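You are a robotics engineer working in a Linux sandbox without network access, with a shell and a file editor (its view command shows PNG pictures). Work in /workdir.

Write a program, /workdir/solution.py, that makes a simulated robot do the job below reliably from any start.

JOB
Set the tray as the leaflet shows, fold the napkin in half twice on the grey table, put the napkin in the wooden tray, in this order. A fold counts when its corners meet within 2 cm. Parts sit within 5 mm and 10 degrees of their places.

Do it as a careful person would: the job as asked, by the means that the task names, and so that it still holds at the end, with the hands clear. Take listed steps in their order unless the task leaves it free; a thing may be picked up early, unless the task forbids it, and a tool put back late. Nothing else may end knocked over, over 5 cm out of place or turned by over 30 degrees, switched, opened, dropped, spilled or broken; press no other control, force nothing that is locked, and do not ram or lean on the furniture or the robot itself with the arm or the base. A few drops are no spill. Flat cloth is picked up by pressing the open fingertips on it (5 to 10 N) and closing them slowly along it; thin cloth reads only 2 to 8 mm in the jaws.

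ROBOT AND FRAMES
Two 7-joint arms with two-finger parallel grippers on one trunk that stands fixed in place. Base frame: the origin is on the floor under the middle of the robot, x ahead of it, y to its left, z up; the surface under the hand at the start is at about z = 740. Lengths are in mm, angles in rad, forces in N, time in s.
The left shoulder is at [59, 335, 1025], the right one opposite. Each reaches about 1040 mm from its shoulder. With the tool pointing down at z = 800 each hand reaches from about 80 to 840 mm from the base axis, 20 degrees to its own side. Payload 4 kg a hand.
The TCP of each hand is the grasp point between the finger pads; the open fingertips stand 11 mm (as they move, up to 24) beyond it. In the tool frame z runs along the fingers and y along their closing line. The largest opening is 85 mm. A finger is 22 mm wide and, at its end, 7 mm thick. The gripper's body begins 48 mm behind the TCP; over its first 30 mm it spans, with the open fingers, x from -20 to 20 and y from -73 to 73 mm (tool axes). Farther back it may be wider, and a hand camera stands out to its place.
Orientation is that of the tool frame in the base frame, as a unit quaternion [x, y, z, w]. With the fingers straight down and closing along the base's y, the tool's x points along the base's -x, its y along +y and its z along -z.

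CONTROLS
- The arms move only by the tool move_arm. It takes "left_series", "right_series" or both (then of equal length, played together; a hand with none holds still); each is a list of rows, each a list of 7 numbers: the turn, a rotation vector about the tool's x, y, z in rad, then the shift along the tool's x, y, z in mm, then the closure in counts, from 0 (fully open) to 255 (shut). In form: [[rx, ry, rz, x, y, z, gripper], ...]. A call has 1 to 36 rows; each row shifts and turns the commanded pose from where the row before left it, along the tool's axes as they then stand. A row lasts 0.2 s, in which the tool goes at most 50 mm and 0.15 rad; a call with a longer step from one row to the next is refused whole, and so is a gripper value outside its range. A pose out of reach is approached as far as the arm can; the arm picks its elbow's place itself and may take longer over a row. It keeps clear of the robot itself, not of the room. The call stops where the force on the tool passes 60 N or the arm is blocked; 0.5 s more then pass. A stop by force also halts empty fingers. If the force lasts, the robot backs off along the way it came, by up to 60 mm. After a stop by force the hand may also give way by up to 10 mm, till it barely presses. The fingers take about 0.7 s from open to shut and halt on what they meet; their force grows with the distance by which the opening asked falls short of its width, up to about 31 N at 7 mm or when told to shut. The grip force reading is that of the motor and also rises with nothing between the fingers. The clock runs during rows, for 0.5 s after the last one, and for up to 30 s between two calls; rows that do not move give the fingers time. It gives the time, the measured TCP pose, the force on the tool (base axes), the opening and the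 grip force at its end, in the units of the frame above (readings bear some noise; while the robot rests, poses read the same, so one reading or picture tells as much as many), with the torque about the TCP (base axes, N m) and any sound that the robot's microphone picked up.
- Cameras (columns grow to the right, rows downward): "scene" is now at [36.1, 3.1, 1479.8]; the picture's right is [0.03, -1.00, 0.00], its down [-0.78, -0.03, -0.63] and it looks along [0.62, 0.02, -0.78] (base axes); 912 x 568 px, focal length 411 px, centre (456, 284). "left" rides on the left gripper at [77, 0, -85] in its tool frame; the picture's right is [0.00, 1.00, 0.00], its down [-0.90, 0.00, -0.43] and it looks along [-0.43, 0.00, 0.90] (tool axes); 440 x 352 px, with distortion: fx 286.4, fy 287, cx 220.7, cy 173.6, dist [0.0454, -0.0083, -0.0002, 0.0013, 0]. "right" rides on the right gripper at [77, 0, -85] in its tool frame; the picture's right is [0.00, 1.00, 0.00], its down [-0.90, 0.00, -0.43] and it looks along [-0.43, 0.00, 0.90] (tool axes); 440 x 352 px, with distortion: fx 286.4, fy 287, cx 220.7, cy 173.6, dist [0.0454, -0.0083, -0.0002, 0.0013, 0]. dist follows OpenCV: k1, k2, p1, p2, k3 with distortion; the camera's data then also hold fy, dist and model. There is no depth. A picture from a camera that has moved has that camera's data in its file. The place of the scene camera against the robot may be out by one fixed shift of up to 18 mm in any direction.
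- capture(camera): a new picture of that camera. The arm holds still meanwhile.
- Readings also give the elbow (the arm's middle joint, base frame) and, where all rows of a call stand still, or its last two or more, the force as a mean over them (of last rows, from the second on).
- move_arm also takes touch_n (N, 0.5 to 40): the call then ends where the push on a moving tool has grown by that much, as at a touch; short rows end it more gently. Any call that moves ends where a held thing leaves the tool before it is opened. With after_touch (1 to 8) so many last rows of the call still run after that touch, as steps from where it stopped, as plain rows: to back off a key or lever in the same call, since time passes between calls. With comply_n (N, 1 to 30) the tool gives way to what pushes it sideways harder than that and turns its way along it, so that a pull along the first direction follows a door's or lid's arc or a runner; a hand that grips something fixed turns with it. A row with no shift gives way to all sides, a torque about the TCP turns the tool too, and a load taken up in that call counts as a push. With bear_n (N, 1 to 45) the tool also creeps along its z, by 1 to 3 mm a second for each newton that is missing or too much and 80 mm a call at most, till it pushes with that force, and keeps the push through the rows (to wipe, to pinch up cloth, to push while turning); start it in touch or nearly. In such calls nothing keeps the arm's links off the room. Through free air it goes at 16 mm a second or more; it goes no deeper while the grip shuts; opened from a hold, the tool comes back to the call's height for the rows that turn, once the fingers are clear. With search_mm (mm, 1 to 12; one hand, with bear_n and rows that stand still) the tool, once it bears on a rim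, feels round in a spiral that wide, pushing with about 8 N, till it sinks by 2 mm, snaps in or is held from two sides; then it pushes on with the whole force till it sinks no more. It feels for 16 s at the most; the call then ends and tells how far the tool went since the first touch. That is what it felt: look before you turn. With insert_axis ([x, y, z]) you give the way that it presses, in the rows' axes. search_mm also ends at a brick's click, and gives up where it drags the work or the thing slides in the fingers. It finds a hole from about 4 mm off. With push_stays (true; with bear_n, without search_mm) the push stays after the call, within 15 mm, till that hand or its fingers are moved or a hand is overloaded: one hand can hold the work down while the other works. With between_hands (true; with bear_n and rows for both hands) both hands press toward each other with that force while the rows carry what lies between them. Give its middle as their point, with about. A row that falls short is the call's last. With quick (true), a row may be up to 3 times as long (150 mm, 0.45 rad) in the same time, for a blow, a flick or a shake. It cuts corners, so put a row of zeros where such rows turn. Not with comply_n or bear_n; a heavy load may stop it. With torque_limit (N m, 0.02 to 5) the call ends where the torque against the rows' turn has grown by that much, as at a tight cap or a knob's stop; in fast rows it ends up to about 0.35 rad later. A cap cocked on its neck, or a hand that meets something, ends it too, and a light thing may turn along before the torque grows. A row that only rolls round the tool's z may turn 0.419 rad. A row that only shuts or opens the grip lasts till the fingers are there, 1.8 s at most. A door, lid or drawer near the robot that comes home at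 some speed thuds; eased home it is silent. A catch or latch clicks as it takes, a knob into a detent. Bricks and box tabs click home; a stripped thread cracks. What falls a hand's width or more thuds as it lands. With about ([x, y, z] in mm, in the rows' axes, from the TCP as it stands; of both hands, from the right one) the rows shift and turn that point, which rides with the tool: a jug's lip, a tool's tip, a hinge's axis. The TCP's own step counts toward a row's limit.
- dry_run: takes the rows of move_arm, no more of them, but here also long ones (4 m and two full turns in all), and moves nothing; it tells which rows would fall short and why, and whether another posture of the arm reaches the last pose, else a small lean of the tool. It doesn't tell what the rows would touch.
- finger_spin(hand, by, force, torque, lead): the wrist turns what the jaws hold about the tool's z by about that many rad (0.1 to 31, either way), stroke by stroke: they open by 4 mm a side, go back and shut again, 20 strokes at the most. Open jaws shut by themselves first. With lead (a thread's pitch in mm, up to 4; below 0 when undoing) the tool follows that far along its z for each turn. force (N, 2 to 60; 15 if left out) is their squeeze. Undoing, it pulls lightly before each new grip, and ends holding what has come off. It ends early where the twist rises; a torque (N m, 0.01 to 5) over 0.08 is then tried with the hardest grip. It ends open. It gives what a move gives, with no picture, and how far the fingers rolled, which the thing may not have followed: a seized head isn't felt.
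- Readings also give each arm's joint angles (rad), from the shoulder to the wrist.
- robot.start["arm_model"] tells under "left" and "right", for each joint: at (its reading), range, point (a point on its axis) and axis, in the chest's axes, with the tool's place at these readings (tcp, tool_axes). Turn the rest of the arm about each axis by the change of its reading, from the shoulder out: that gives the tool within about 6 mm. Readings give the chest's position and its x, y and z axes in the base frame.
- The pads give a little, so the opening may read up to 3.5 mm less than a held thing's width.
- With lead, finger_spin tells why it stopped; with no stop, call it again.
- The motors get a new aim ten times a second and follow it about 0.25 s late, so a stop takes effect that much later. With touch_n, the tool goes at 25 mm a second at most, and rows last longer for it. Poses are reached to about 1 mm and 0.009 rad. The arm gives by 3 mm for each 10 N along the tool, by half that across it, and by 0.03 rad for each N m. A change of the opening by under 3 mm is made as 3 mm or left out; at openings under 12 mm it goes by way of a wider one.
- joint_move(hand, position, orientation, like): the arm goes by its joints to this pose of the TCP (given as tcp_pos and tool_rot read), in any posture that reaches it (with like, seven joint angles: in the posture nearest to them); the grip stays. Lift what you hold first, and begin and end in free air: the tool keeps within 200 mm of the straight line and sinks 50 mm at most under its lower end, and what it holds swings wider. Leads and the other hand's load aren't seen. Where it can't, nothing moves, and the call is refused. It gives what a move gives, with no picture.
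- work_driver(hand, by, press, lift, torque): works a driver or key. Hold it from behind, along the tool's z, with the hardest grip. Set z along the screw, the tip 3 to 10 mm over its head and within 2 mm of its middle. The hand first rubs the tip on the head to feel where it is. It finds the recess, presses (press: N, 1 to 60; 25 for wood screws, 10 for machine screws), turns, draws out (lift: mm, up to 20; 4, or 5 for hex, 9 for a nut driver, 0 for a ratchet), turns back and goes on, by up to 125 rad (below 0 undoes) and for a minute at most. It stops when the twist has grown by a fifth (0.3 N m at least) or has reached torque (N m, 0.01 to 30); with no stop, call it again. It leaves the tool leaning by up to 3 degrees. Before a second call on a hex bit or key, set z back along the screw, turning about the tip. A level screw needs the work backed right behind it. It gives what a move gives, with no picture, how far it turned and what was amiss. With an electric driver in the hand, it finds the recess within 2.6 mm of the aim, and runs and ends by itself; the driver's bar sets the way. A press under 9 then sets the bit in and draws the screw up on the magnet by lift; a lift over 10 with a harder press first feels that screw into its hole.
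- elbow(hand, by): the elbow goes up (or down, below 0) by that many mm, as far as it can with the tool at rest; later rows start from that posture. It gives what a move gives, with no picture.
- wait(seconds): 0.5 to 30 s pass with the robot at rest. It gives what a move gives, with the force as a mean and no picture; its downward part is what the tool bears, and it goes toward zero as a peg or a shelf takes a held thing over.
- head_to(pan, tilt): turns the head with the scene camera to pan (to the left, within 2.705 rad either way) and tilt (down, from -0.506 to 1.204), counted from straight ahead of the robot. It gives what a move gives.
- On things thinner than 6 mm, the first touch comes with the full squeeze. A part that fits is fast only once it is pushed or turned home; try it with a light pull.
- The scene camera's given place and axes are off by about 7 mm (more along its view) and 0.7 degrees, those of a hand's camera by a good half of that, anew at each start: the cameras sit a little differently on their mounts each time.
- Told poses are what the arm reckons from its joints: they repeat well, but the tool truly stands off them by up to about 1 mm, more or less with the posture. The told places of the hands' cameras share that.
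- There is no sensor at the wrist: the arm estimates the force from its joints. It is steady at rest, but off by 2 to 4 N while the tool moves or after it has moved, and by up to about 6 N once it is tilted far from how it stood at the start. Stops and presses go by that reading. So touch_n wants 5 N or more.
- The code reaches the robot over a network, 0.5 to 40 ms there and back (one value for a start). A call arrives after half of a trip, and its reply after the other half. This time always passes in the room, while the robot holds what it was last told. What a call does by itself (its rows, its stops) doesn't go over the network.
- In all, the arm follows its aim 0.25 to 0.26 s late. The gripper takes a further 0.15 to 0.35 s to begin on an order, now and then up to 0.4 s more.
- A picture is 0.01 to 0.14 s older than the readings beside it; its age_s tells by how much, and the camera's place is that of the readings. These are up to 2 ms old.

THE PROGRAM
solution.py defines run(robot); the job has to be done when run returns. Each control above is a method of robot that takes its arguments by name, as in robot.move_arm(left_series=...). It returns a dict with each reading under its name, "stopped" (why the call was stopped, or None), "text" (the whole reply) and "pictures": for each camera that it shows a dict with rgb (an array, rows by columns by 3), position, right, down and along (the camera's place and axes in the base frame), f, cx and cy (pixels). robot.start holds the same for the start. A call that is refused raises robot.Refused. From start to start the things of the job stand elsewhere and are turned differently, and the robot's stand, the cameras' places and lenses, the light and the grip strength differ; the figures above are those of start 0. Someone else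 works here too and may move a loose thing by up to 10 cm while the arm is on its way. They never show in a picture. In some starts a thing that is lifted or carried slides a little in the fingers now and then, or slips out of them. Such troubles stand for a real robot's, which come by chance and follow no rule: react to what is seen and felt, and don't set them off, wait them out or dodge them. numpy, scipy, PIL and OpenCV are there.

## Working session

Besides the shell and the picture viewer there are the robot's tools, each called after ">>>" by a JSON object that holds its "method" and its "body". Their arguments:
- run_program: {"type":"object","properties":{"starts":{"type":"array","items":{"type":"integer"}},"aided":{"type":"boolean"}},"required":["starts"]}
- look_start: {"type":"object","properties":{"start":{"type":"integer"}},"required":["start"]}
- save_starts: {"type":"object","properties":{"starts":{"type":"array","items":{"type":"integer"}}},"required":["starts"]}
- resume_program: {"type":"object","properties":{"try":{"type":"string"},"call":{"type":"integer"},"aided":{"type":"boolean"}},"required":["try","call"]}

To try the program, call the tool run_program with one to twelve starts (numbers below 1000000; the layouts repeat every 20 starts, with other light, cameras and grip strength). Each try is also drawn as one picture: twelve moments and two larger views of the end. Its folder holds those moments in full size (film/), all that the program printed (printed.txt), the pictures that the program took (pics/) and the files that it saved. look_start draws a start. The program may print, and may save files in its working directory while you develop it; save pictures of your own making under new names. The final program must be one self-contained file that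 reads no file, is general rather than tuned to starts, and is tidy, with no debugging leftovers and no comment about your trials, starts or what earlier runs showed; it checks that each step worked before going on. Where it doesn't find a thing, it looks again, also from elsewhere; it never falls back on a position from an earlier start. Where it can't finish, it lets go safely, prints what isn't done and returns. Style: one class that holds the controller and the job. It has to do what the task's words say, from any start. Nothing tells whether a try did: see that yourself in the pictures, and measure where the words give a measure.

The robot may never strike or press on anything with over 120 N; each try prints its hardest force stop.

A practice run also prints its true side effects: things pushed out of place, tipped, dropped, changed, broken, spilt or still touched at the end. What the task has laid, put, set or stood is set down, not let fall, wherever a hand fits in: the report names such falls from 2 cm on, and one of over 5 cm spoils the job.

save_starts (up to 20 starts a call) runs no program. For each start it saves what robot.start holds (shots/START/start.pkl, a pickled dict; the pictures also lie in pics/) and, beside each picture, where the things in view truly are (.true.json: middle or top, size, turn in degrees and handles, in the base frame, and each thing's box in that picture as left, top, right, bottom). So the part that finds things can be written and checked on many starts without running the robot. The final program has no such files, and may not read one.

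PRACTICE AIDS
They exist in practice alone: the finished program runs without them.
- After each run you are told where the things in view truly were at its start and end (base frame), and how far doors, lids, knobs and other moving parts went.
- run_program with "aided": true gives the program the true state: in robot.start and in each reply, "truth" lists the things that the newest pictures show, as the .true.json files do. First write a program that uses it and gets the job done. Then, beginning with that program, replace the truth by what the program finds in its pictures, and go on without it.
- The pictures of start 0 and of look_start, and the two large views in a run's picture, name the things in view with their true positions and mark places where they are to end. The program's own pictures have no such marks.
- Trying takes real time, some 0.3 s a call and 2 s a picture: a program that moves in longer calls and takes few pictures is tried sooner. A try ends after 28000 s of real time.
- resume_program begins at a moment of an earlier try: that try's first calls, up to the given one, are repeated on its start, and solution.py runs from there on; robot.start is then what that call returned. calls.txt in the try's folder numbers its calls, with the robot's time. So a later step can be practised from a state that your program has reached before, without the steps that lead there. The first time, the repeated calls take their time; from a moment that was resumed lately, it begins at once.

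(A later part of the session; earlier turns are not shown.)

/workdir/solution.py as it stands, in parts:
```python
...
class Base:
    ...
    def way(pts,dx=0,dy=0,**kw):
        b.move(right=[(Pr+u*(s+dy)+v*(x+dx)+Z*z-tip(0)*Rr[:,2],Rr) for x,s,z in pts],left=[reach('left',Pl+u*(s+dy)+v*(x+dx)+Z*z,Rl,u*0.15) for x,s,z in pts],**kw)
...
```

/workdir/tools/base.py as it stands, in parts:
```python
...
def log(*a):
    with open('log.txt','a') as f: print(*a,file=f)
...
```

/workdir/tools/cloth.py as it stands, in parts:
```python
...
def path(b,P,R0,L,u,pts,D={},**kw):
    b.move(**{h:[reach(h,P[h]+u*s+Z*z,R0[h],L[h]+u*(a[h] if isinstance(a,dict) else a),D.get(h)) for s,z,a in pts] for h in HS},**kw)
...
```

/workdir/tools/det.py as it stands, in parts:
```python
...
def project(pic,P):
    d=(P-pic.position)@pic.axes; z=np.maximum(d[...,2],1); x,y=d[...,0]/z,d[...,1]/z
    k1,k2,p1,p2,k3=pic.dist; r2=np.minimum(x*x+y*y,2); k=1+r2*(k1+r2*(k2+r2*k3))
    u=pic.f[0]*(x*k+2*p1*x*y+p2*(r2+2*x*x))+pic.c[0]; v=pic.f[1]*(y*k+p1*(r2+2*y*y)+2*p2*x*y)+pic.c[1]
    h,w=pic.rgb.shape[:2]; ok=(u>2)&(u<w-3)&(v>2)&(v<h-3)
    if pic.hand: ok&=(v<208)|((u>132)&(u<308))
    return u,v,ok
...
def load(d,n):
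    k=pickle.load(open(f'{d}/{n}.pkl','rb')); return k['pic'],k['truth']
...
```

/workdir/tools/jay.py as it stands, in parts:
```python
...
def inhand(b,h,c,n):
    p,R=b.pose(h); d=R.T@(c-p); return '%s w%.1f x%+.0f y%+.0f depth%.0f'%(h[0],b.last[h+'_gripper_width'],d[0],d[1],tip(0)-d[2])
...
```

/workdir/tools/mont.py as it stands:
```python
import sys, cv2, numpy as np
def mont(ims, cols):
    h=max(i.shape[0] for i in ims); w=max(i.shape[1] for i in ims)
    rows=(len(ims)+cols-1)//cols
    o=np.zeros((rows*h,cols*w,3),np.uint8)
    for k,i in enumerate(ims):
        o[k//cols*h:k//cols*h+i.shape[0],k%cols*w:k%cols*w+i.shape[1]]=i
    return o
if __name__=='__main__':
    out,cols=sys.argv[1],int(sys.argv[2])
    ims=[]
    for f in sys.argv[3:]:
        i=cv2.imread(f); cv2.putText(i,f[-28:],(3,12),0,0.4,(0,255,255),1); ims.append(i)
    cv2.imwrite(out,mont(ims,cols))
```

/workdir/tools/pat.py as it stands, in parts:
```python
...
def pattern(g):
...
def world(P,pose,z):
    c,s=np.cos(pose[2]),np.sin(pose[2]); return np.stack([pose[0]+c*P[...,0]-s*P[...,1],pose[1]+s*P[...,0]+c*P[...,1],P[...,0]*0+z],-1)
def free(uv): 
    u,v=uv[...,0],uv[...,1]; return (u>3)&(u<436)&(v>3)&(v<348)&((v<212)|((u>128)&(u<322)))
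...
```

```bash
cd /workdir; cat > /tmp/c2.py <<'E'
import sys; sys.path.insert(0,'/workdir/tools')
exec(open('/workdir/tools/vis0.py').read().split('def calib')[0])
F=pickle.load(open('tools/fix030.pkl','rb')); P,N=pattern(g0)
def fit(v,x,fix):
    g=cv2.GaussianBlur(np.log(v['rgb'].astype(np.float32).sum(2)+20),(0,0),0.7)
    for rng in[8,5,3,2]:
        s=np.arange(-rng,rng+.01,.25)
        uv=project(v,world(P[:,None]+N[:,None]*s[:,None],x[:3],x[3]),fix); I=map_coordinates(g,[uv[...,1],uv[...,0]],order=1)
        D=np.gradient(I,axis=1)*4; k=D.argmax(1); i=np.arange(len(k)); ok=free(uv).all(1)&(k>0)&(k<len(s)-1)&(D[i,k]>0.04)
        tg=project(v,world(P+N@[[0,1],[-1,0]],x[:3],x[3]),fix)-project(v,world(P,x[:3],x[3]),fix); n=tg@[[0,-1],[1,0]]; n/=np.linalg.norm(n,axis=1)[:,None]
        R=least_squares(lambda y:((project(v,world(P,y[:3],y[3])[ok],fix)-uv[i,k][ok])*n[ok]).sum(1),x,loss='soft_l1',f_scale=0.5,x_scale='jac'); x=R.x
    return x,np.sqrt(np.mean(R.fun**2))
for d in list(F)[:5]:
    t=[t for t in load(d,'sc')[1] if t['name']=='breakfast tray'][0]; tp=np.array([*t['centre'][:2],np.radians(t['yaw']),756])
    for tag,fix in(('raw',np.zeros(6)),('fix',F[d][3:])):
        o=''
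        for i in range(5):
            v=load(d,'t%d'%i)[0]; x,r=fit(v,tp,fix); e=world(np.array([100,0.]),x[:3],x[3])-world(np.array([100,0.]),tp[:3],756)
            o+=' | %4.1f %4.1f %4.1f %4.1fd'%(*e,np.degrees(x[2]-tp[2]))+(' a%.2f'%v['age_s'] if tag=='raw' else ' r%.2f'%r)
        print(d[-3:],tag,o)
E
python3 /tmp/c2.py; grep -h tray runs/030_start122/log.txt | cut -c1-300
```

```text
120 raw  |  0.5  3.5 10.1  0.0d a0.02 | -2.1  1.7  9.5  0.0d a0.02 | -2.2 -2.7  9.2 -0.0d a0.02 |  2.2  3.7  9.5 -0.0d a0.02 |  5.2  0.8  9.0  0.1d a0.03
120 fix  |  1.8  0.3  0.5  0.0d r0.30 |  1.3  0.5  0.0  0.0d r0.35 |  1.4  0.3  0.4  0.0d r0.38 |  1.6  0.3  0.1  0.0d r0.33 |  1.5  0.8 -0.5  0.2d r0.32
121 raw  |  5.0  2.0  2.3  0.6d a0.03 | -0.2  4.0  1.1  0.5d a0.02 | -2.6 -0.5 -0.1  0.6d a0.04 |  4.8  2.8  1.3  0.6d a0.04 |  3.8 -3.0  1.3  0.6d a0.04
121 fix  |  1.5  0.4  0.3 -0.7d r0.28 |  1.2  0.1 -0.1 -0.8d r0.24 |  1.6  0.3 -0.3 -0.8d r0.25 |  1.4  0.4  0.2 -0.7d r0.26 |  1.1  0.1  0.1 -0.7d r0.23
122 raw  |  0.9  1.1  3.0  0.1d a0.12 |  0.6  3.5  3.2  0.4d a0.12 | -2.3  1.6  1.3 -0.1d a0.14 |  2.0  1.6  2.3  0.1d a0.14 |  1.5 -0.7  3.1  0.1d a0.13
122 fix  |  0.0  1.1  0.1 -1.5d r0.27 |  0.8  1.5  0.7 -1.2d r0.28 |  0.2  1.3 -0.9 -1.6d r0.36 | -0.0  1.2 -0.2 -1.5d r0.29 |  0.9  1.2  0.6 -1.5d r0.26
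123 raw  |  2.0 -1.3  0.5  0.3d a0.04 |  1.0  2.3  0.1  0.3d a0.03 | -3.2  1.3 -0.4  0.3d a0.03 |  2.1 -0.8  0.1  0.3d a0.02 | -1.0 -3.4 -0.4  0.3d a0.04
123 fix  | -0.7 -0.2 -0.2  0.0d r0.23 | -0.3 -0.4  0.2 -0.0d r0.27 | -0.8 -0.4  0.1 -0.1d r0.25 | -0.8 -0.2  0.2 -0.0d r0.24 | -0.7 -0.4 -0.3  0.0d r0.24
124 raw  | -3.0 -1.6 -2.1 -0.4d a0.04 | -1.5 -2.4 -1.4 -0.4d a0.02 | -0.3 -1.4 -1.0 -0.3d a0.03 | -3.0 -0.8 -0.9 -0.3d a0.05 | -1.9  0.3 -1.7 -0.4d a0.02
124 fix  | -1.7 -1.0 -0.4 -1.2d r0.26 | -1.4 -1.1 -0.0 -1.2d r0.25 | -1.8 -1.0 -0.1 -1.2d r0.24 | -1.8 -1.0  0.5 -1.2d r0.29 | -1.5 -0.9 -0.4 -1.2d r0.25
tray t 31.4 EY339 l [740, 335, 1140] Fz-0.2 w85.2 ey339 q[-0.0, 0.3, -0.0, 1.6, -0.0, 0.3, 0.0] r [724, -152, 913] Fz0.2 w85.2 ey-172 q[0.5, 1.0, 0.4, 0.7, -0.2, 1.4, -1.4]
```

```bash
cd /workdir; cat > src/a_head.py <<'E'
"""Set the breakfast tray, fold the napkin in half twice and lay it in the tray.

Lengths are in mm, angles in rad, forces in N; places are in the robot's base frame.
"""
from types import SimpleNamespace as Record

import cv2
import numpy as np
from scipy.ndimage import map_coordinates
from scipy.optimize import least_squares
from scipy.spatial.transform import Rotation

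X, Y, Z = np.eye(3)
TABLE = 740.0

# The robot.
HANDS = ("left", "right")
SHOULDER = {"left": np.array([59, 335, 1025.0]), "right": np.array([59, -335, 1025.0])}
UPPER_ARM, FOREARM, HAND = 420.8, 314.3, 309.0
NEAREST, FARTHEST = 265.0, 712.0  # usable distances from shoulder to wrist
CAMERA_AT, CAMERA_AXIS = np.array([77, 0, -85.0]), np.array([-0.43, 0, 0.903])
OPEN = 85.0


def unit(v):
    return np.asarray(v, float) / np.linalg.norm(v)


def flat(v):
    return np.array([v[0], v[1], 0.0])


def left_of(v):
    return np.array([-v[1], v[0], 0.0])


def heading(v):
    return np.arctan2(v[1], v[0])


def toward(angle):
    return np.array([np.cos(angle), np.sin(angle), 0.0])


def wrap(angle):
    return (angle + np.pi) % (2 * np.pi) - np.pi


def apart(a, b):
    """Level distance between points."""
    return np.linalg.norm(np.asarray(a)[..., :2] - np.asarray(b)[..., :2], axis=-1)


def grid(*axes):
    return np.stack(np.meshgrid(*axes, indexing="ij"), -1).reshape(-1, len(axes)).astype(float)


def tool(yaw, lean=0.0, side=0.0):
    """Tool axes: fingers down, camera toward yaw, leaning away from the camera and sideways."""
    c, s = np.cos(yaw), np.sin(yaw)
    return np.array([[c, s, 0], [s, -c, 0], [0, 0, -1]]) @ Rotation.from_rotvec([side, lean, 0]).as_matrix()


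def tool_angles(axes):
    """Yaw, lean and side of these tool axes."""
    up = axes.T @ -Z
    axis = np.cross(up, Z)
    tilt = axis * np.arctan2(np.linalg.norm(axis), up[2]) / max(np.linalg.norm(axis), 1e-9)
    upright = axes @ Rotation.from_rotvec(-tilt).as_matrix()
    return np.array([heading(upright[:, 0]), tilt[1], tilt[0]])


def tilted(axes, lean):
    """The axes with the wrist leant along a level vector, by its length."""
    return Rotation.from_rotvec(np.cross(Z, flat(lean))).as_matrix() @ axes


def fingertip(opening):
    """How far the fingertips stand beyond the TCP."""
    return np.sqrt(56.8 ** 2 - (37 - (OPEN - opening) / 2) ** 2) - 32


def ring(x, y, rx, ry, height, count=20):
    """Points of an ellipse, each as x, y, height and the angle of its outward normal."""
    a = np.arange(count) * 2 * np.pi / count
    normal = np.arctan2(rx * np.sin(a), ry * np.cos(a))
    return np.c_[x + rx * np.cos(a), y + ry * np.sin(a), np.full(count, height), normal]


def circles(*sizes):
    return np.vstack([np.zeros((0, 4))] + [ring(0, 0, r, r, height) for r, height in sizes])


def box(x, y, length, width, height, step=7, corner=3):
    """Points of a rectangle without its rounded corners, in the form that ring gives."""
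    def spread(size):
        return np.linspace(corner - size / 2, size / 2 - corner, max(2, round(size / step)))
    points = []
    for s in (-1, 1):
        points += [(x + t, y + s * width / 2, height, s * np.pi / 2) for t in spread(length)]
        points += [(x + s * length / 2, y + t, height, (1 - s) * np.pi / 2) for t in spread(width)]
    return np.array(points)


# The tray, in its own frame: x toward the insert, y toward the row of pots.
POT_PLACES = {"mustard pot": (150, 78.5), "pepper pot": (100, 78.5), "salt pot": (50, 78.5)}
CUP_PLACES = ((62, 2.3), (62, -71.8))
SPOON_PLACES = ((118, -32.8), (158, -32.8))
COMPARTMENT = (-80, 0)
TRAY_FLOOR, INSERT_TOP, TRAY_RIM = 8.0, 16.0, 22.0
LID_SEAT, EGG_SEAT, HOLDER_SEAT = 28.0, 12.0, 4.0  # heights above the foot of what bears them
RECESSES = np.vstack([ring(*at, 18, 18, INSERT_TOP, 24) for at in POT_PLACES.values()]
                     + [ring(*at, 24.5, 24.5, INSERT_TOP, 24) for at in CUP_PLACES]
                     + [box(*at, 27, 114, INSERT_TOP, corner=9) for at in SPOON_PLACES])

# How things look: rims are edges, body is the profile (radius, height) of a round thing, and
# the spots have the hue. Discs (x, radius) up to height stand for a thing as an obstacle.
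# It is gripped offset along its x, where it is width wide, with the fingertips at tips.
SHAPES = {
    "cup": Record(rims=circles((24, 36), (21, 36)), body=[(24, 36), (21, 1)], hue="blue",
                  spots=circles((18, 36)), discs=[(0, 24)], height=36, width=48, tips=20),
    "mustard": Record(rims=circles((17.5, 34), (14.5, 34)), body=[(17.5, 34), (15, 0)], hue="red",
                      spots=circles((12, 34)), discs=[(0, 17.5)], height=34, width=35, tips=17),
    "lid": Record(rims=circles((17.5, 8), (7, 21)), hue="red",
                  spots=circles((12, 10)), discs=[(0, 17.5)], height=28, width=14, tips=13),
    "spoon": Record(rims=np.vstack([ring(37, 0, 15.5, 11, 6), box(-20.5, 0, 64, 12, 14)]), hue="yellow",
                    spots=box(-20.5, 0, 54, 4, 16), discs=[(-45, 8), (-30, 8), (-15, 8), (3, 8), (37, 14)],
                    height=16, width=12, tips=6, offset=-8),
    "egg": Record(rims=circles(), hue="grey", spots=circles((12, 40)),
                  body=[(7, 54.5), (12.5, 50), (17, 44), (20, 36), (21.5, 26), (20.3, 17), (17, 10), (12, 4)],
                  discs=[(0, 21.5)], height=56, width=43, tips=18),
    "shaker": Record(rims=circles((11.5, 57)), body=[(11.5, 57), (15.2, 50), (15.2, 44), (14.5, 0)],
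                     hue="grey", spots=circles((7, 57)), discs=[(0, 15)], height=57, width=30, tips=28),
    "holder": Record(rims=box(0, 0, 132, 60, 18, corner=10), hue="grey", spots=box(0, 0, 120, 50, 18, 30),
                     discs=[(x, 33) for x in (-42, -14, 14, 42)], height=18),
    "tray": Record(rims=np.vstack([RECESSES[::3], box(0, 0, 380, 230, TRAY_RIM - 3, 20, 20)]), hue="wood",
                   spots=box(0, 0, 320, 170, INSERT_TOP, 60, 20), height=TRAY_RIM,
                   discs=[]),
}
PART_COUNTS = {"cup": 2, "mustard": 1, "lid": 1, "spoon": 2, "egg": 2, "shaker": 2}
GOOD_MATCH = 0.3


class BreakfastJob:
    """The controller and the job. A step that cannot be finished raises RuntimeError."""

    def __init__(self, robot):
        self.robot = robot
        self.now = robot.start
        self.asked = dict.fromkeys(HANDS, OPEN)  # the opening last asked of each gripper
        self.mount = {camera: np.zeros(6) for camera in HANDS + ("scene",)}  # camera corrections
        self.grey = {}  # the table's colour in each camera
        self.front = None  # x of the table's front edge
        self.tray = None
        self.holder = None
        self.parts = []
        self.held = None

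E
cat > src/b_motion.py <<'E'
    # ------------------------------------------------------------------ motion

    def pose(self, hand):
        return (np.array(self.now[hand + "_tcp_pos"], float),
                Rotation.from_quat(self.now[hand + "_tool_rot"]).as_matrix())

    def opening(self, hand):
        return self.now[hand + "_gripper_width"]

    def waypoints(self, hand, way):
        """States (position, tool angles, opening) from the present one along the way.

        A waypoint is (position, axes, opening, least number of rows); what is None or left
        out stays. The yaw keeps within half a turn of the arm's direction, as the wrist does.
        """
        last = [*self.pose(hand), self.asked[hand]]
        states = []
        for point in [()] + list(way):
            for i, value in enumerate(point[:3]):
                if value is not None:
                    last[i] = value
            angles, arm = tool_angles(last[1]), heading(last[0] - SHOULDER[hand])
            angles[0] = arm + wrap(angles[0] - arm)
            states.append(np.r_[last[0], angles, last[2]])
        return states

    def move(self, ways, step=25.0, turn=0.12, **options):
        """Moves each hand along its way, in step with the other. Tells why it stopped, if so."""
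        states = {hand: self.waypoints(hand, way) for hand, way in ways.items()}
        rows = {hand: [] for hand in ways}
        for i, points in enumerate(zip(*ways.values())):
            changes = np.array([path[i + 1] - path[i] for path in states.values()])
            count = int(np.ceil(max(np.linalg.norm(changes[:, :3], axis=1).max() / step,
                                    np.linalg.norm(changes[:, 3:6], axis=1).max() / turn,
                                    *[point[3] if len(point) > 3 else 1 for point in points])))
            for hand, path in states.items():
                between = np.linspace(path[i], path[i + 1], count + 1)
                for a, b in zip(between, between[1:]):
                    axes = tool(*a[3:6])
                    spin = Rotation.from_matrix(axes.T @ tool(*b[3:6])).as_rotvec()
                    closure = np.clip(3 * (OPEN - b[6]), 0, 255)
                    rows[hand].append(np.r_[spin, axes.T @ (b[:3] - a[:3]), closure].tolist())
        for hand, path in states.items():
            self.asked[hand] = path[-1][6]
        for i in range(0, len(next(iter(rows.values()))), 36):
            series = {hand + "_series": its[i:i + 36] for hand, its in rows.items()}
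            self.now = self.robot.move_arm(**series, **options)
            if self.now["stopped"]:
                return self.now["stopped"]
        return None

    def go(self, hand, *way, **options):
        return self.move({hand: way}, **options)

    def grip(self, hand, opening):
        self.go(hand, (None, None, opening))

    @staticmethod
    def stretch(hand, position, axes):
        return np.linalg.norm(position - HAND * axes[:, 2] - SHOULDER[hand])

    @staticmethod
    def posture(hand, position, axes):
        """Joint angles near this pose with the elbow straight above the arm's line."""
        wrist = position - HAND * axes[:, 2] - SHOULDER[hand]
        span = np.clip(np.linalg.norm(wrist), NEAREST - 20, UPPER_ARM + FOREARM - 2)
        arm, mirror = heading(wrist), 1 if hand == "right" else -1
        lift = (np.arctan2(np.hypot(*wrist[:2]), wrist[2])
                - np.arccos((UPPER_ARM ** 2 + span ** 2 - FOREARM ** 2) / (2 * UPPER_ARM * span)))
        bend = np.arccos((span ** 2 - UPPER_ARM ** 2 - FOREARM ** 2) / (2 * UPPER_ARM * FOREARM))
        rest = Rotation.from_euler("ZY", [arm, lift + bend]).inv() * Rotation.from_matrix(axes)
        twist, pitch, roll = rest.as_euler("ZYZ")
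        if abs(twist) > 2.2:
            twist, pitch, roll = wrap(twist + np.pi), -pitch, roll + np.pi
        return np.array([mirror * arm, lift, 0, bend, -mirror * twist, pitch, mirror * wrap(np.pi - roll)])

    def travel(self, hand, position, axes):
        """Takes an empty hand to a pose through the free air above everything on the table."""
        safe = TABLE + 155
        here = self.pose(hand)[0]
        if here[2] < safe - 5:
            self.go(hand, (flat(here) + safe * Z,), step=35)
        above = flat(position) + max(position[2], safe) * Z
        try:
            self.now = self.robot.joint_move(hand=hand, position=above.tolist(),
                                             orientation=Rotation.from_matrix(axes).as_quat().tolist(),
                                             like=self.posture(hand, above, axes).tolist())
            stopped = self.now["stopped"]
        except self.robot.Refused:
            stopped = self.go(hand, (above, axes), step=40)
        if not stopped and position[2] < safe:
            stopped = self.go(hand, (position, axes), step=35)
        if stopped:
            raise RuntimeError(f"the {hand} arm was stopped on its way: {stopped}")

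    def park(self, hand):
        """Stretches the arm out high at its own side, clear of the other and of the head's view."""
        self.travel(hand, np.array([740, SHOULDER[hand][1], 1140]), tool(0, 0.95))

    def viewpoint(self, hand, target, distance, yaw=0.0, lean=0.3):
        """A pose in reach with the camera aimed at the target; yaw counts from the arm's direction."""
        outward = unit(flat(target - SHOULDER[hand]))
        for extra in sorted(np.arange(-0.8, 0.9, 0.04), key=abs):
            axes = tilted(tool(heading(outward) + yaw, lean), -extra * outward)
            position = target - axes @ (CAMERA_AXIS * distance + CAMERA_AT)
            if NEAREST + 35 < self.stretch(hand, position, axes) < FARTHEST - 10:
                break
        return position, axes

E
cat > src/c_vision.py <<'E'
    # ------------------------------------------------------------------ seeing

    def picture(self, camera):
        shot = self.robot.capture(camera=camera)["pictures"][camera]
        return Record(camera=camera, rgb=shot["rgb"], position=np.array(shot["position"]),
                      axes=np.array([shot["right"], shot["down"], shot["along"]]).T,
                      focal=(shot["f"], shot.get("fy", shot["f"])), centre=(shot["cx"] - 0.5, shot["cy"] - 0.5),
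                      lens=shot.get("dist", np.zeros(5)), gap=self.asked.get(camera))

    def look(self, hand, target, distance, yaw=0.0, lean=0.3):
        self.travel(hand, *self.viewpoint(hand, target, distance, yaw, lean))
        return self.picture(hand)

    def camera_pose(self, pic):
        mount = self.mount[pic.camera]
        return pic.position + pic.axes @ mount[:3], pic.axes @ Rotation.from_rotvec(mount[3:]).as_matrix()

    def project(self, pic, points):
        """Column and row of the points, and whether they are in view and not behind the fingers."""
        eye, axes = self.camera_pose(pic)
        local = (points - eye) @ axes
        x, y = np.moveaxis(local[..., :2] / np.maximum(local[..., 2:], 1), -1, 0)
        k1, k2, p1, p2, k3 = pic.lens
        r2 = np.minimum(x * x + y * y, 2)
        radial = 1 + r2 * (k1 + r2 * (k2 + r2 * k3))
        col = pic.focal[0] * (x * radial + 2 * p1 * x * y + p2 * (r2 + 2 * x * x)) + pic.centre[0]
        row = pic.focal[1] * (y * radial + 2 * p2 * x * y + p1 * (r2 + 2 * y * y)) + pic.centre[1]
        rows, cols = pic.rgb.shape[:2]
        seen = (col > 2) & (col < cols - 3) & (row > 2) & (row < rows - 3)
        if pic.gap == OPEN:
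            seen &= (row < pic.centre[1] + 35) | (abs(col - pic.centre[0]) < 86)
        elif pic.gap is not None:
            seen &= row < pic.centre[1] + 12
        return col, row, seen

    def overhead(self, pic, low, high):
        """The picture as seen from above between two corners on the table, with edges and hues.

        An edge is a complex number with twice the gradient's angle, and a size of about 1
        wherever the picture has a clear line, be it bright or in shadow.
        """
        eye, axes = self.camera_pose(pic)
        scale = max(pic.focal[0] * axes[2, 2] / (TABLE + 20 - eye[2]), 0.6)
        x, y = np.meshgrid(*[np.arange(low[i], high[i], 1 / scale) for i in (0, 1)], indexing="ij")
        col, row, seen = self.project(pic, np.stack([x, y, np.full_like(x, TABLE)], -1))
        rgb = cv2.remap(pic.rgb, col.astype(np.float32), row.astype(np.float32), cv2.INTER_LINEAR)
        logs = np.log(cv2.GaussianBlur(rgb / np.float32(self.grey.get(pic.camera, 1)), (0, 0), 0.8) + 12)
        slope = np.gradient(logs, axis=0) + 1j * np.gradient(logs, axis=1)
        power = (abs(slope) ** 2).sum(2) + 1e-9
        usual = cv2.GaussianBlur(power, (0, 0), 3) + power / 2 + 0.03 ** 2
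        warm, yellow = logs[..., 0] - logs[..., 1], logs[..., 1] - logs[..., 2]
        hues = {"blue": warm + yellow < -0.35,
                "red": (warm > 0.4) & (yellow < 0.3),
                "yellow": (yellow > 0.45) & (warm < 0.4),
                "wood": (warm > 0.15) & (warm < 0.6) & (yellow > 0.2),
                "grey": (abs(warm) < 0.25) & (abs(yellow) < 0.4)}
        return Record(rgb=rgb, seen=seen, light=logs.mean(2), warm=warm, yellow=yellow, hues=hues,
                      edge=seen * (slope ** 2).sum(2) / np.sqrt(power * usual),
                      low=np.array(low[:2]), scale=scale, foot=complex(*eye[:2]), height=eye[2] - TABLE)

    def learn_grey(self, pics, low, high):
        """Takes the colour that prevails on this part of the table as the camera's grey."""
        views = [self.overhead(pic, low, high) for pic in pics]
        pixels = np.vstack([view.rgb[view.seen] for view in views]) + 1.0
        self.grey[pics[0].camera] = np.median(pixels / pixels.mean(1, keepdims=True), axis=0)

    @staticmethod
    def sample(view, layer, at, smooth=False):
        """Values of a layer at table points given as x + iy; zero outside the view."""
        i, j = (at.real - view.low[0]) * view.scale, (at.imag - view.low[1]) * view.scale
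        if smooth:
            return map_coordinates(layer, [i, j], order=1)
        i, j = np.rint(i).astype(int), np.rint(j).astype(int)
        rows, cols = layer.shape
        return layer[i.clip(0, rows - 1), j.clip(0, cols - 1)] * ((i >= 0) & (i < rows) & (j >= 0) & (j < cols))

    @staticmethod
    def cast(view, points, poses, base):
        """Where the points of a thing at these poses (x, y, yaw) appear in the view, and their normals."""
        turn = np.exp(1j * poses[:, 2:])
        at = poses[:, :1] + 1j * poses[:, 1:2] + turn * (points[:, 0] + 1j * points[:, 1])
        growth = view.height / (view.height - base - points[:, 2])
        return view.foot + (at - view.foot) * growth, turn * np.exp(1j * points[:, 3])

    @staticmethod
    def silhouette(view, body, poses, base):
        """Outline points and normals of a round body, as the hull of its circles in the view."""
        radius, height = np.array(body, float).T
        growth = view.height / (view.height - base - height)
        radius = radius * growth
        offset = poses[:, :1] + 1j * poses[:, 1:2] - view.foot + 1e-6
        around = np.exp(1j * np.arange(20) * np.pi / 10)
        outer = (abs(offset)[..., None] * growth * around.real[:, None] + radius).argmax(2)
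        normals = [offset / abs(offset) * around]
        points = [view.foot + offset * growth[outer] + normals[0] * radius[outer]]
        if height[-2] - height[-1] > 20:
            share = np.linspace(0.15, 0.85, 5)
            slant = np.arccos(np.clip((radius[-1] - radius[-2]) / abs(offset) / (growth[-2] - growth[-1]), -1, 1))
            for side in (-1, 1):
                normals.append(offset / abs(offset) * np.exp(1j * side * slant) * np.ones(5))
                points.append(view.foot + offset * np.interp(share, (0, 1), growth[-2:])
                              + normals[-1] * np.interp(share, (0, 1), radius[-2:]))
        return np.hstack(points), np.hstack(normals)

    def match(self, views, kind, poses, base, smooth=False):
        """How well a thing of this kind explains the views at each pose: up to about 0.8."""
        shape = SHAPES[kind]
        edges, hue, weight = np.zeros((3, len(poses)))
        for view in views:
            spots = self.cast(view, shape.spots, poses, base)[0]
            some = self.sample(view, view.seen, spots.mean(1))
            at, normal = self.cast(view, shape.rims, poses[some], base)
            if hasattr(shape, "body"):
                at, normal = map(np.hstack, zip((at, normal), self.silhouette(view, shape.body, poses[some], base)))
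            share = self.sample(view, view.seen, at).mean(1)
            edges[some] += (self.sample(view, view.edge, at, smooth) / normal ** 2).real.mean(1)
            hue[some] += share * self.sample(view, view.hues[shape.hue], spots[some]).mean(1)
            weight[some] += share
        return edges / (weight + 0.2) * np.minimum(2 * hue / (weight + 1e-6), 1)

    def best_match(self, views, kind, poses, base=0.0, step=1.0):
        """The thing at the best of these poses, refined, with its score."""
        if not len(poses):
            return Record(kind=kind, score=0.0)
        scores = [self.match(views, kind, poses[i:i + 20000], base) for i in range(0, len(poses), 20000)]
        pose = poses[np.concatenate(scores).argmax()]
        size = np.linalg.norm(SHAPES[kind].rims[:, :2], axis=1).max(initial=0)
        for fine in (step, step / 3, step / 8):
            shifts = np.arange(-3, 4) * fine
            near = pose + grid(shifts, shifts, shifts / size if size > 30 else [0])
            scores = self.match(views, kind, near, base, smooth=True)
            pose = near[scores.argmax()]
        return Record(kind=kind, at=np.r_[pose[:2], TABLE + base], yaw=pose[2], score=scores.max())

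    def search(self, views, kind, places, base=0.0):
        """The best match for a part among these places (x, y)."""
        shape, poses = SHAPES[kind], np.c_[places, np.zeros(len(places))]
        if shape.hue != "grey":
            middle = np.array([[0, 0, shape.spots[0, 2], 0]])
            spread = np.ones((3, 3) if kind == "spoon" else (25, 25))
            poses = poses[sum(self.sample(view, cv2.dilate(np.uint8(view.hues[shape.hue] & view.seen), spread),
                                          self.cast(view, middle, poses, base)[0][:, 0]) for view in views) > 0]
        if kind == "spoon":
            poses = (poses[:, None] + grid([0], [0], np.arange(0, 2 * np.pi, 0.07))).reshape(-1, 3)
        return self.best_match(views, kind, poses, base)

    @staticmethod
    def front_edge(views):
        """The x at which the dark floor gives way to the table."""
        xs = np.arange(150, 520, 0.5)
        rises = []
        for view in views:
            at = xs[:, None] + 1j * np.arange(-350, 350, 10)
            rise = np.gradient(BreakfastJob.sample(view, view.light, at, smooth=True), axis=0)
            whole = cv2.erode(np.uint8(view.seen), np.ones((7, 7)), borderValue=0)
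            rises.append(rise * BreakfastJob.sample(view, whole, at))
        return xs[np.hstack(rises).sum(1).argmax()]

E
cat > src/d_tray.py <<'E'
    # ------------------------------------------------------------------ finding the tray

    def on_tray(self, x, y, height=TRAY_FLOOR):
        along = toward(self.tray.yaw)
        return self.tray.at + np.multiply.outer(x, along) + np.multiply.outer(y, left_of(along)) \
            + np.multiply.outer(height, Z)

    def off_tray(self, places):
        """How far these places lie outside the tray's outline; negative inside."""
        local = (places[..., :2] - self.tray.at[:2]) @ [1, 1j] * np.exp(-1j * self.tray.yaw)
        return np.maximum(abs(local.real) - 190, abs(local.imag) - 115)

    def recess_edges(self, pic, reach):
        """For each recess point that shows: the nearest rim in the picture, its normal and a weight."""
        x, y, height, normal = RECESSES.T[..., None]
        steps = np.arange(-reach, reach + 0.1, 0.25)
        col, row, seen = self.project(pic, self.on_tray(x + steps * np.cos(normal), y + steps * np.sin(normal), height))
        logs = cv2.GaussianBlur(np.log(pic.rgb / np.float32(self.grey[pic.camera]) + 7), (0, 0), 0.7)
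        red, green, blue = (map_coordinates(logs[..., i], [row, col], order=1) for i in range(3))
        rise = 4 * np.gradient(red + green, axis=1) / 2
        index, each = rise.argmax(1), np.arange(len(rise))
        wood = ((red - green > 0.12) & (red - green < 0.75) & (green - blue > 0.1)).all(1)
        good = seen.all(1) & wood & (index > 0) & (index < len(steps) - 1) & (rise[each, index] > 0.04)
        ends = [np.hstack(self.project(pic, self.on_tray(x - s * np.sin(normal), y + s * np.cos(normal), height))[:2])
                for s in (-1, 1)]
        across = (ends[1] - ends[0]) @ [[0, 1], [-1, 0]]
        across *= (np.minimum(rise[each, index] / 0.12, 1) / np.linalg.norm(across, axis=1))[:, None]
        return good, np.c_[col[each, index], row[each, index]][good], across[good]

    def fit_tray(self, pics, calibrate=False):
        """Fits the tray's pose, and on demand the camera's mount, to the rims of the recesses."""
        camera = pics[0].camera
        first = np.r_[self.tray.at[:2], self.tray.yaw]
        leeway = np.array([10, 10, 0.03, 4, 4, 4, 0.005, 0.005, 0.005])

        def misfit(values, edges):
            self.tray.at, self.tray.yaw = np.r_[values[:2], TABLE], values[2]
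            if calibrate:
                self.mount[camera] = values[3:].copy()
            points = self.on_tray(*RECESSES.T[:3])
            gaps = [((np.transpose(self.project(pic, points[good])[:2]) - pixels) * across).sum(1)
                    for pic, (good, pixels, across) in zip(pics, edges)]
            drift = np.r_[values[:3] - first, values[3:]] / leeway[:len(values)]
            return np.concatenate(gaps + [np.repeat(drift / 2, 12 if calibrate else 1)])

        values = np.r_[first, self.mount[camera]] if calibrate else first
        for reach in (8, 6, 4, 3, 2) if calibrate else (4, 3, 2):
            edges = [self.recess_edges(pic, reach) for pic in pics]
            values = least_squares(misfit, values, args=(edges,), loss="soft_l1", f_scale=0.5,
                                   x_scale=leeway[:len(values)]).x
            gaps = misfit(values, edges)
        return (abs(gaps) < 1).sum()

    def spot_tray(self):
        """Finds the table's edge and the tray roughly with the head's camera."""
        for pan in (0.0, -0.3, 0.3):
            self.now = self.robot.head_to(pan=pan, tilt=0.95)
            pic = self.picture("scene")
            self.front = self.front_edge([self.overhead(pic, (140, -400), (540, 400))])
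            self.learn_grey([pic], (self.front + 20, -350), (self.front + 130, 400))
            view = self.overhead(pic, (self.front, -650), (self.front + 650, 450))
            poses = grid(self.front + np.arange(130, 480, 6), np.arange(-400, 200, 6), np.arange(0, 2 * np.pi, 0.05))
            wood = cv2.blur(np.float32(view.hues["wood"]), (100, 100))
            poses = poses[self.sample(view, wood, poses[:, :2] @ [1, 1j]) > 0.7]
            self.tray = self.best_match([view], "tray", poses, step=2)
            if self.tray.score > 0.15:
                return
        raise RuntimeError("the tray was not found")

    def close_in_on_tray(self, spread):
        """Finds the tray, and which way round it lies, in the right hand's picture of all of it."""
        pic = self.look("right", self.tray.at, 400, lean=0.44)
        view = self.overhead(pic, self.tray.at - 250 - spread, self.tray.at + 250 + spread)
        shifts, turns = np.arange(-spread, spread, 3), np.arange(-spread, spread, 6) / 400
        poses = np.r_[self.tray.at[:2], self.tray.yaw] + grid(shifts, shifts, np.r_[turns, turns + np.pi])
        tray = self.best_match([view], "tray", poses)
        if tray.score < 0.15:
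            raise RuntimeError("the tray was not found from close by")
        self.tray = tray

    def calibrate_on_tray(self):
        """Measures the tray, and how the right camera sits on its hand, from several sides."""
        self.close_in_on_tray(45)
        pics = [self.look("right", self.on_tray(x, y, INSERT_TOP), distance, yaw, lean)
                for x, y, distance, yaw, lean in ((100, -50, 210, 0, 0.2), (150, 0, 230, 1.4, 0.2),
                                                  (100, 0, 230, 2.8, 0), (50, 0, 230, -1.4, 0.2),
                                                  (100, 50, 210, 0, 0.2))]
        if self.fit_tray(pics, calibrate=True) < 200:
            raise RuntimeError("the tray's recesses could not be measured")

    # ------------------------------------------------------------------ finding the parts

    def survey(self):
        """Views of the table's front part, each place from more than one side."""
        stations = ((250, -380), (80, -380), (80, -230), (80, -80), (80, 70), (80, 220), (250, 130), (250, -20))
        pics = [self.look("right", np.array([self.front + x, y, TABLE]), 330) for x, y in stations]
        self.learn_grey(pics, (self.front + 30, -350), (self.front + 150, 200))
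        return [self.overhead(pic, (self.front - 70, -560), (self.front + 480, 450)) for pic in pics]

    @staticmethod
    def discs(things):
        """Rows of x, y, radius and top for these things as obstacles."""
        return np.array([[*(thing.at + x * toward(thing.yaw))[:2], radius, thing.at[2] + SHAPES[thing.kind].height]
                         for thing in things for x, radius in SHAPES[thing.kind].discs]).reshape(-1, 4)

    def vacant(self, places, others):
        """Those of the places (x, y) that none of the other things stands on."""
        discs = self.discs(others)
        return places[(apart(places[:, None], discs) > discs[:, 2] + 5).all(1)]

    def table_places(self):
        places = grid(self.front + np.arange(-4, 400, 2), np.arange(-480, 380, 2))
        return places[self.off_tray(places) > 5]

    def find_parts(self):
        """Finds every loose part and the egg holder; tells salt from pepper by the lighter body."""
        views = []
        for _ in range(2):
            views += self.survey()
            self.parts = []
            for kind, count in PART_COUNTS.items():
                for _ in range(count):
                    part = self.search(views, kind, self.vacant(self.table_places(), self.parts))
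                    if part.score > GOOD_MATCH:
                        self.parts.append(part)
            if len(self.parts) == sum(PART_COUNTS.values()):
                break
        else:
            raise RuntimeError("not all parts of the tray were found")
        self.front = self.front_edge(views)
        turns = np.arange(0, 2 * np.pi, 0.04)
        poses = [np.c_[egg.at[0] + 37 * np.cos(turns), egg.at[1] + 37 * np.sin(turns), turns]
                 for egg in self.of_kind("egg")]
        holder = self.best_match(views, "holder", np.vstack(poses))
        self.holder = holder if holder.score > 0.2 else None
        self.parts.sort(key=lambda part: self.body_light(views, part) if part.kind == "shaker" else 0)

    def of_kind(self, kind):
        return [part for part in self.parts if part.kind == kind]

    def body_light(self, views, shaker):
        """Brightness of a shaker's body against the table round it, in the views from the side."""
        lights, weights = [], []
        for view in views:
            pose = np.array([[*shaker.at[:2], np.angle(view.foot - complex(*shaker.at[:2]))]])
            body = self.cast(view, grid([14], [-4, 0, 4], [20, 26, 32], [0]), pose, 0)[0]
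            table = self.cast(view, circles((34, 0)), pose, 0)[0]
            table = table[self.sample(view, view.seen, table)]
            if self.sample(view, view.seen, body).all():
                lights.append(np.median(self.sample(view, view.light, body))
                              - np.percentile(self.sample(view, view.light, table), 60))
                weights.append((abs(view.foot - complex(*shaker.at[:2])) / view.height) ** 3)
        return np.average(lights, weights=weights)

    def base_height(self, kind, at):
        """How high above the table a loose part stands at this place."""
        if kind == "egg" and self.holder and apart(at, self.holder.at) < 50:
            return HOLDER_SEAT
        return INSERT_TOP if self.off_tray(at) < 0 else 0.0

    def sight(self, part, radius, base):
        """Looks for the part in the right camera's picture within radius of its place."""
        view = self.overhead(self.picture("right"), part.at - radius - 90, part.at + radius + 90)
        shifts = np.arange(-radius, radius + 1, 1.5)
        others = [other for other in self.parts if other is not part and apart(other.at, part.at) > 15]
        return self.search([view], part.kind, self.vacant(part.at[:2] + grid(shifts, shifts), others), base)

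    def seek(self, part):
        """Looks again for a part that is not where it was: first round there, then everywhere."""
        others = [other for other in self.parts if other is not part]
        for everywhere in (False, True):
            places = self.vacant(self.table_places(), others)
            if everywhere:
                views = self.survey()
            else:
                places = places[apart(places, part.at) < 140]
                views = [self.overhead(self.look("right", part.at, 330, yaw, lean), part.at - 230, part.at + 230)
                         for yaw, lean in ((-0.7, 0.44), (0.7, 0.1))]
            found = self.search(views, part.kind, places)
            if found.score > GOOD_MATCH:
                part.at, part.yaw = found.at, found.yaw
                return
        raise RuntimeError(f"the {part.kind} is lost")

    # ------------------------------------------------------------------ setting the tray

    @staticmethod
    def clearance(position, axes, opening, discs):
        """Room between the hand at this pose and the obstacles."""
        tip, gap = fingertip(opening), opening / 2
        half = np.vstack([grid([-11, 0, 11], [gap, gap + 7], [tip]),
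                          grid([-11, 0, 11], [gap, gap + 12], [tip - 12, tip - 25, tip - 38]),
                          grid([-16, 0, 16], [gap + 15, gap + 30], [tip - 46]),
                          grid([-20, 20], [0, 25, 50, 70], [-48]),
                          grid([-55, 67, 100], [0, 18], [-78])])
        points = position + np.vstack([half, half * [1, -1, 1]]) @ axes.T
        room = np.maximum(apart(points[:, None], discs) - discs[:, 2], points[:, 2:] - discs[:, 3])
        return room.min(initial=50)

    @staticmethod
    def grasp_pose(kind, at, yaw, axes):
        """The TCP's place for holding a part that stands at this pose."""
        shape = SHAPES[kind]
        point = at + getattr(shape, "offset", 0) * toward(yaw) + (shape.tips + 8 + 7 * abs(axes[2, 0])) * Z
        return point - (fingertip(shape.width) - 8) * axes[:, 2]

    def plan_grasp(self, part, goal, goal_yaw):
        """Tool axes for taking the part and for setting it down, with room round the fingers.

        Both lean alike about the closing line, so that the part arrives upright.
        """
        others = [other for other in self.parts if other is not part]
        around = self.discs(others + [self.holder] * (self.holder is not None and part.kind != "egg"))
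        rim = self.on_tray(*box(0, 0, 364, 214, TRAY_RIM, 14, 0).T[:3])
        around = np.vstack([around, np.c_[rim[:, :2], np.full(len(rim), 9), rim[:, 2]]])
        width = SHAPES[part.kind].width

        def cost(at, yaw, axes, opening):
            position = self.grasp_pose(part.kind, at, yaw, axes)
            twist = abs(wrap(tool_angles(axes)[0] - heading(at - SHOULDER["right"])))
            if twist > 2.85 or not all(NEAREST < self.stretch("right", position + rise * Z, axes) < FARTHEST
                                       for rise in (0, 110)):
                return np.inf
            room = self.clearance(position, axes, opening, around[apart(around, at) > 12])
            return twist + 0.5 * max(0, 10 - room) + 3 * max(0, 3 - room)

        plans = []
        for lean in np.arange(-0.3, 0.51, 0.05):
            if part.kind == "spoon":
                choices = [([part.yaw + turn], [goal_yaw + turn]) for turn in (0, np.pi)]
            else:
                choices = [(np.arange(0, 2 * np.pi, 0.15),) * 2]
            for takes, sets in choices:
                take = min((cost(part.at, part.yaw, tool(yaw, lean), width + 18), yaw) for yaw in takes)
                put = min((cost(goal, goal_yaw, tool(yaw, lean), width + 8), yaw) for yaw in sets)
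                plans.append((take[0] + put[0] + 10 * abs(lean), take[1], put[1], lean))
        total, take, put, lean = min(plans)
        if total == np.inf:
            raise RuntimeError(f"the {part.kind} is out of reach")
        return tool(take, lean), tool(put, lean)

    def holds(self, part):
        return abs(self.opening("right") - SHAPES[part.kind].width + 1.5) < 5

    def take(self, part, goal, goal_yaw):
        """Takes the part up. Gives the tool axes for setting it down, or None if it was missed."""
        width = SHAPES[part.kind].width
        for _ in range(4):
            axes, put = self.plan_grasp(part, goal, goal_yaw)
            self.travel("right", self.grasp_pose(part.kind, part.at, part.yaw, axes) + 105 * Z, axes)
            found = self.sight(part, 20, self.base_height(part.kind, part.at))
            if found.score < GOOD_MATCH:
                self.seek(part)
                continue
            steady = apart(found.at, part.at) < 8 and abs(wrap(found.yaw - part.yaw)) < 0.15
            if part.kind == "spoon":
                axes = tool(found.yaw - part.yaw + tool_angles(axes)[0], tool_angles(axes)[1])
            part.at, part.yaw = found.at, found.yaw
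            if steady:
                break
        else:
            return None
        position = self.grasp_pose(part.kind, part.at, part.yaw, axes)
        self.go("right", (position + 45 * Z, axes, width + 18), (None, None, None, 2))
        if not self.go("right", (position, axes), step=5, touch_n=8):
            self.go("right", (None, None, width + 4), (None, None, 0))
            if self.holds(part):
                self.held = part
                self.go("right", (position + 15 * Z,), (position + 95 * Z,), step=15)
                return put
        self.grip("right", width + 18)
        self.go("right", (position + 105 * Z,), (None, None, OPEN))
        return None

    def put(self, part, place, axes):
        """Carries the held part to the place that place() gives and sets it down there."""
        def seat():
            at, yaw = place()
            turned = tool(tool_angles(axes)[0] + yaw - first_yaw, tool_angles(axes)[1])
            return self.grasp_pose(part.kind, at, yaw, turned), turned

        first_yaw = place()[1]
        if self.holds(part):
            self.go("right", (seat()[0] + 95 * Z, axes), step=35)
        if self.holds(part):
            self.fit_tray([self.picture("right")])
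            position, turned = seat()
            self.go("right", (position + 25 * Z, turned), (None, None, None, 2))
        if self.holds(part):
            self.go("right", (position + 10 * Z, turned), (position, None, None, 5), step=5, touch_n=6)
            part.at, part.yaw = place()
        else:
            part.at = flat(self.pose("right")[0]) + TABLE * Z
        self.release()

    def release(self):
        """Lets go of the held part and draws the hand straight up."""
        position = self.pose("right")[0]
        self.go("right", (None, None, SHAPES[self.held.kind].width + 8), (None, None, None, 2))
        self.held = None
        self.go("right", (position + 20 * Z, None, None, 3), (position + 105 * Z,), (None, None, OPEN))

    def set_part(self, part, name, place):
        """Brings the part to the pose that place() gives, and checks that it sits there."""
        for _ in range(5):
            axes = self.take(part, *place())
            if axes is None:
                continue
            self.put(part, place, axes)
            found = self.sight(part, 12, part.at[2] - TABLE)
            if found.score > GOOD_MATCH:
                part.at, part.yaw = found.at, found.yaw
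                at, yaw = place()
                if apart(found.at, at) < 4.5 and (part.kind != "spoon" or abs(wrap(found.yaw - yaw)) < 0.12):
                    return
        raise RuntimeError(f"the {name} could not be set in its place")

    def set_tray(self):
        """The leaflet's steps: pots, lid, cups, eggs, spoons."""
        def recess(xy):
            return lambda: (self.on_tray(*xy), self.tray.yaw + np.pi / 2)

        def atop(bearer, height):
            return lambda: (bearer.at + height * Z, 0.0)

        mustard, = self.of_kind("mustard")
        for part, (name, xy) in zip([mustard] + self.of_kind("shaker"), POT_PLACES.items()):
            self.set_part(part, name, recess(xy))
        self.set_part(self.of_kind("lid")[0], "mustard lid", atop(mustard, LID_SEAT))
        for cup, xy in zip(self.of_kind("cup"), CUP_PLACES):
            self.set_part(cup, "egg cup", recess(xy))
        for egg, cup in zip(self.of_kind("egg"), self.of_kind("cup")):
            self.set_part(egg, "egg", atop(cup, EGG_SEAT))
        for spoon, xy in zip(self.of_kind("spoon"), SPOON_PLACES):
            self.set_part(spoon, "spoon", recess(xy))

    def find_things(self):
        for hand in HANDS:
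            self.park(hand)
        self.spot_tray()
        self.learn_grey([self.look("right", np.array([self.front + 100, -80, TABLE]), 330)],
                        (self.front + 20, -350), (self.front + 150, 200))
        self.calibrate_on_tray()
        self.find_parts()

E
cat > src/z_tail.py <<'E'
    def run(self):
        try:
            self.find_things()
            self.set_tray()
        except RuntimeError as trouble:
            print("Not done:", trouble)


def run(robot):
    BreakfastJob(robot).run()
E
cat > src/dev.py <<'E'


# ======== dev harness ========
import os, time, pickle, traceback
START=int(os.getcwd().split('start')[-1].split('_')[0]) if 'start' in os.getcwd() else 0
def log(*a):
    with open('log.txt','a') as f: print(*a,file=f)
KN={'egg cup':'cup','boiled egg':'egg','egg spoon':'spoon','salt pot':'shaker','pepper pot':'shaker','mustard pot':'mustard','mustard lid':'lid','breakfast tray':'tray','pulp holder':'holder'}
class Spy:
    def __init__(s,r): s.r=r; s.start=r.start; s.Refused=r.Refused; s.n=0; s.k=0; s.truth=r.start.get('truth') or []; s.job=None; s.inhand=None; s.known={}; s.ey=0
    def things(s,kind): return [t for t in s.truth if KN.get(t['name'])==kind]
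    def near(s,kind,at):
        T=s.things(kind); return min(T,key=lambda t:apart(t['centre'],at)) if T else None
    def __getattr__(s,name):
        def f(**kw):
            try: r=getattr(s.r,name)(**kw)
            except s.r.Refused as e: log('  refused',name,str(e)[:100]); raise
            s.n+=1; s.truth=r.get('truth') or s.truth
            if 'left_elbow' in r: s.ey=max(s.ey,r['left_elbow'][1])
            if name=='capture':
                c=kw['camera']; tag='p%03d'%s.k; s.k+=1; pic=r['pictures'][c]
                pickle.dump(dict(pic=pic,camera=c,truth=r.get('truth'),mount=s.job.mount[c].copy(),grey=s.job.grey.get(c),gap=s.job.asked.get(c),call=s.n),open(tag+'.pkl','wb')); cv2.imwrite(tag+'.png',pic['rgb'][:,:,::-1])
            if r.get('stopped'): log('  [%d] stopped:'%s.n,r['stopped'][:110],np.round(r['right_tcp_pos']),'w',r['right_gripper_width'],'F',r['right_force'])
            if name=='move_arm' and 'out of reach' in r['text']: log('  [%d] SHORT'%s.n,[l[:140] for l in r['text'].split('\n') if 'reach' in l])
            if 'right_tcp_pos' in r and s.truth: s.watch(r)
            return r
        return f
    def watch(s,r):
        h=s.job.held; p=np.array(r['right_tcp_pos']); R=Rotation.from_quat(r['right_tool_rot']).as_matrix()
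        if h is None: s.inhand=None
        else:
            t=s.near(h.kind,p)
            if t:
                v=np.r_[(np.array(t['centre'])-p)@R,t['tilt']]
                if s.inhand is not None and abs(v-s.inhand).max()>2.5: log('  [%d] SLIDE'%s.n,h.kind,s.inhand.round(),'->',v.round(),'at',t['centre'],'w',r['right_gripper_width'])
                s.inhand=v
        for name in KN:
            T=[np.array(t['centre']) for t in s.truth if t['name']==name]; old=s.known.get(name,[])
            if len(T)<len(old): continue
            for c in T:
                if len(T)==len(old) and min(np.linalg.norm(c-o) for o in old)>2.5 and not (h is not None and KN[name]==h.kind): log('  [%d] MOVED'%s.n,name,[o.tolist() for o in old],'->',c,'tcp',p.round())
            s.known[name]=T
class Dev(BreakfastJob):
    def err(s,f):
        if not hasattr(f,'at'): return 'none'
        t=s.robot.near(f.kind,f.at)
        if t is None: return '%s s%.2f'%(f.kind,f.score)
        e=f.at[:2]-t['centre'][:2]; o='%s s%.2f e(%.1f,%.1f)'%(t['name'].replace('egg ','').replace(' pot',''),f.score,*e)
        if f.kind in('spoon','tray'): o+=' %.1fd'%np.degrees(wrap(f.yaw-np.radians(t['yaw']+90*(f.kind=='spoon'))))
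        return o
    def spot_tray(s): super().spot_tray(); log('spot',s.err(s.tray),'front',s.front)
    def close_in_on_tray(s,*a): super().close_in_on_tray(*a); log('close',s.err(s.tray))
    def fit_tray(s,*a,**k):
        n=super().fit_tray(*a,**k); log('  fit n',n,s.err(s.tray),*([s.mount['right'][:3].round(1),np.degrees(s.mount['right'][3:]).round(2)] if k else [])); return n
    def body_light(s,v,p):
        x=super().body_light(v,p); log('light',s.err(p),round(x,2)); return x
    def find_parts(s):
        try: super().find_parts()
        finally: log('parts',*[s.err(p)+';' for p in s.parts+[s.holder] if p],'front',s.front)
    def sight(s,*a):
        f=super().sight(*a); log('  sight p%d'%(s.robot.k-1),s.err(f)); return f
    def seek(s,p): log('  SEEK',p.kind); super().seek(p); log('  found',s.err(p))
    def plan_grasp(s,*a):
        r=super().plan_grasp(*a); log('  plan',tool_angles(r[0])[:2].round(2),tool_angles(r[1])[0].round(2)); return r
    def release(s):
        t=s.robot.near(s.held.kind,s.pose('right')[0]); log('  release',t and (t['foot_top_z'],t['tilt']),'w',s.opening('right'),'Fz',s.now['right_force'][2]); super().release()
    def set_part(s,part,name,place):
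        log('[%d]'%s.robot.n,name); super().set_part(part,name,place); t=s.robot.near(part.kind,part.at); T=s.robot.things('tray')
        if t: log('SET',name,'off',(np.array(t['centre'][:2])-place()[0][:2]).round(1),'z',t['foot_top_z'],'tilt',t['tilt'])
def run(robot):
    t=time.time(); spy=Spy(robot); job=spy.job=Dev(spy)
    try: (globals().get('main') or Dev.run)(job)
    except Exception: log('CRASH',traceback.format_exc())
    log('real',round(time.time()-t),'clock',job.now['clock'],'calls',spy.n)
    if globals().get('AWAY',True):
        try:
            robot.head_to(pan=-2.5,tilt=-0.3)
            for h in HANDS: job.park(h); job.go(h,(None,tool(0,1.9)),turn=0.14)
        except Exception: pass
E
cat > tools/mk2.sh <<'E'
#!/bin/bash
cd /workdir; cat src/[a-z]_*.py > src/final.txt; cat src/final.txt src/dev.py $1 > solution.py; python3 -m py_compile solution.py
E
chmod +x tools/mk2.sh; tools/mk2.sh
```

```text
(no output)
```

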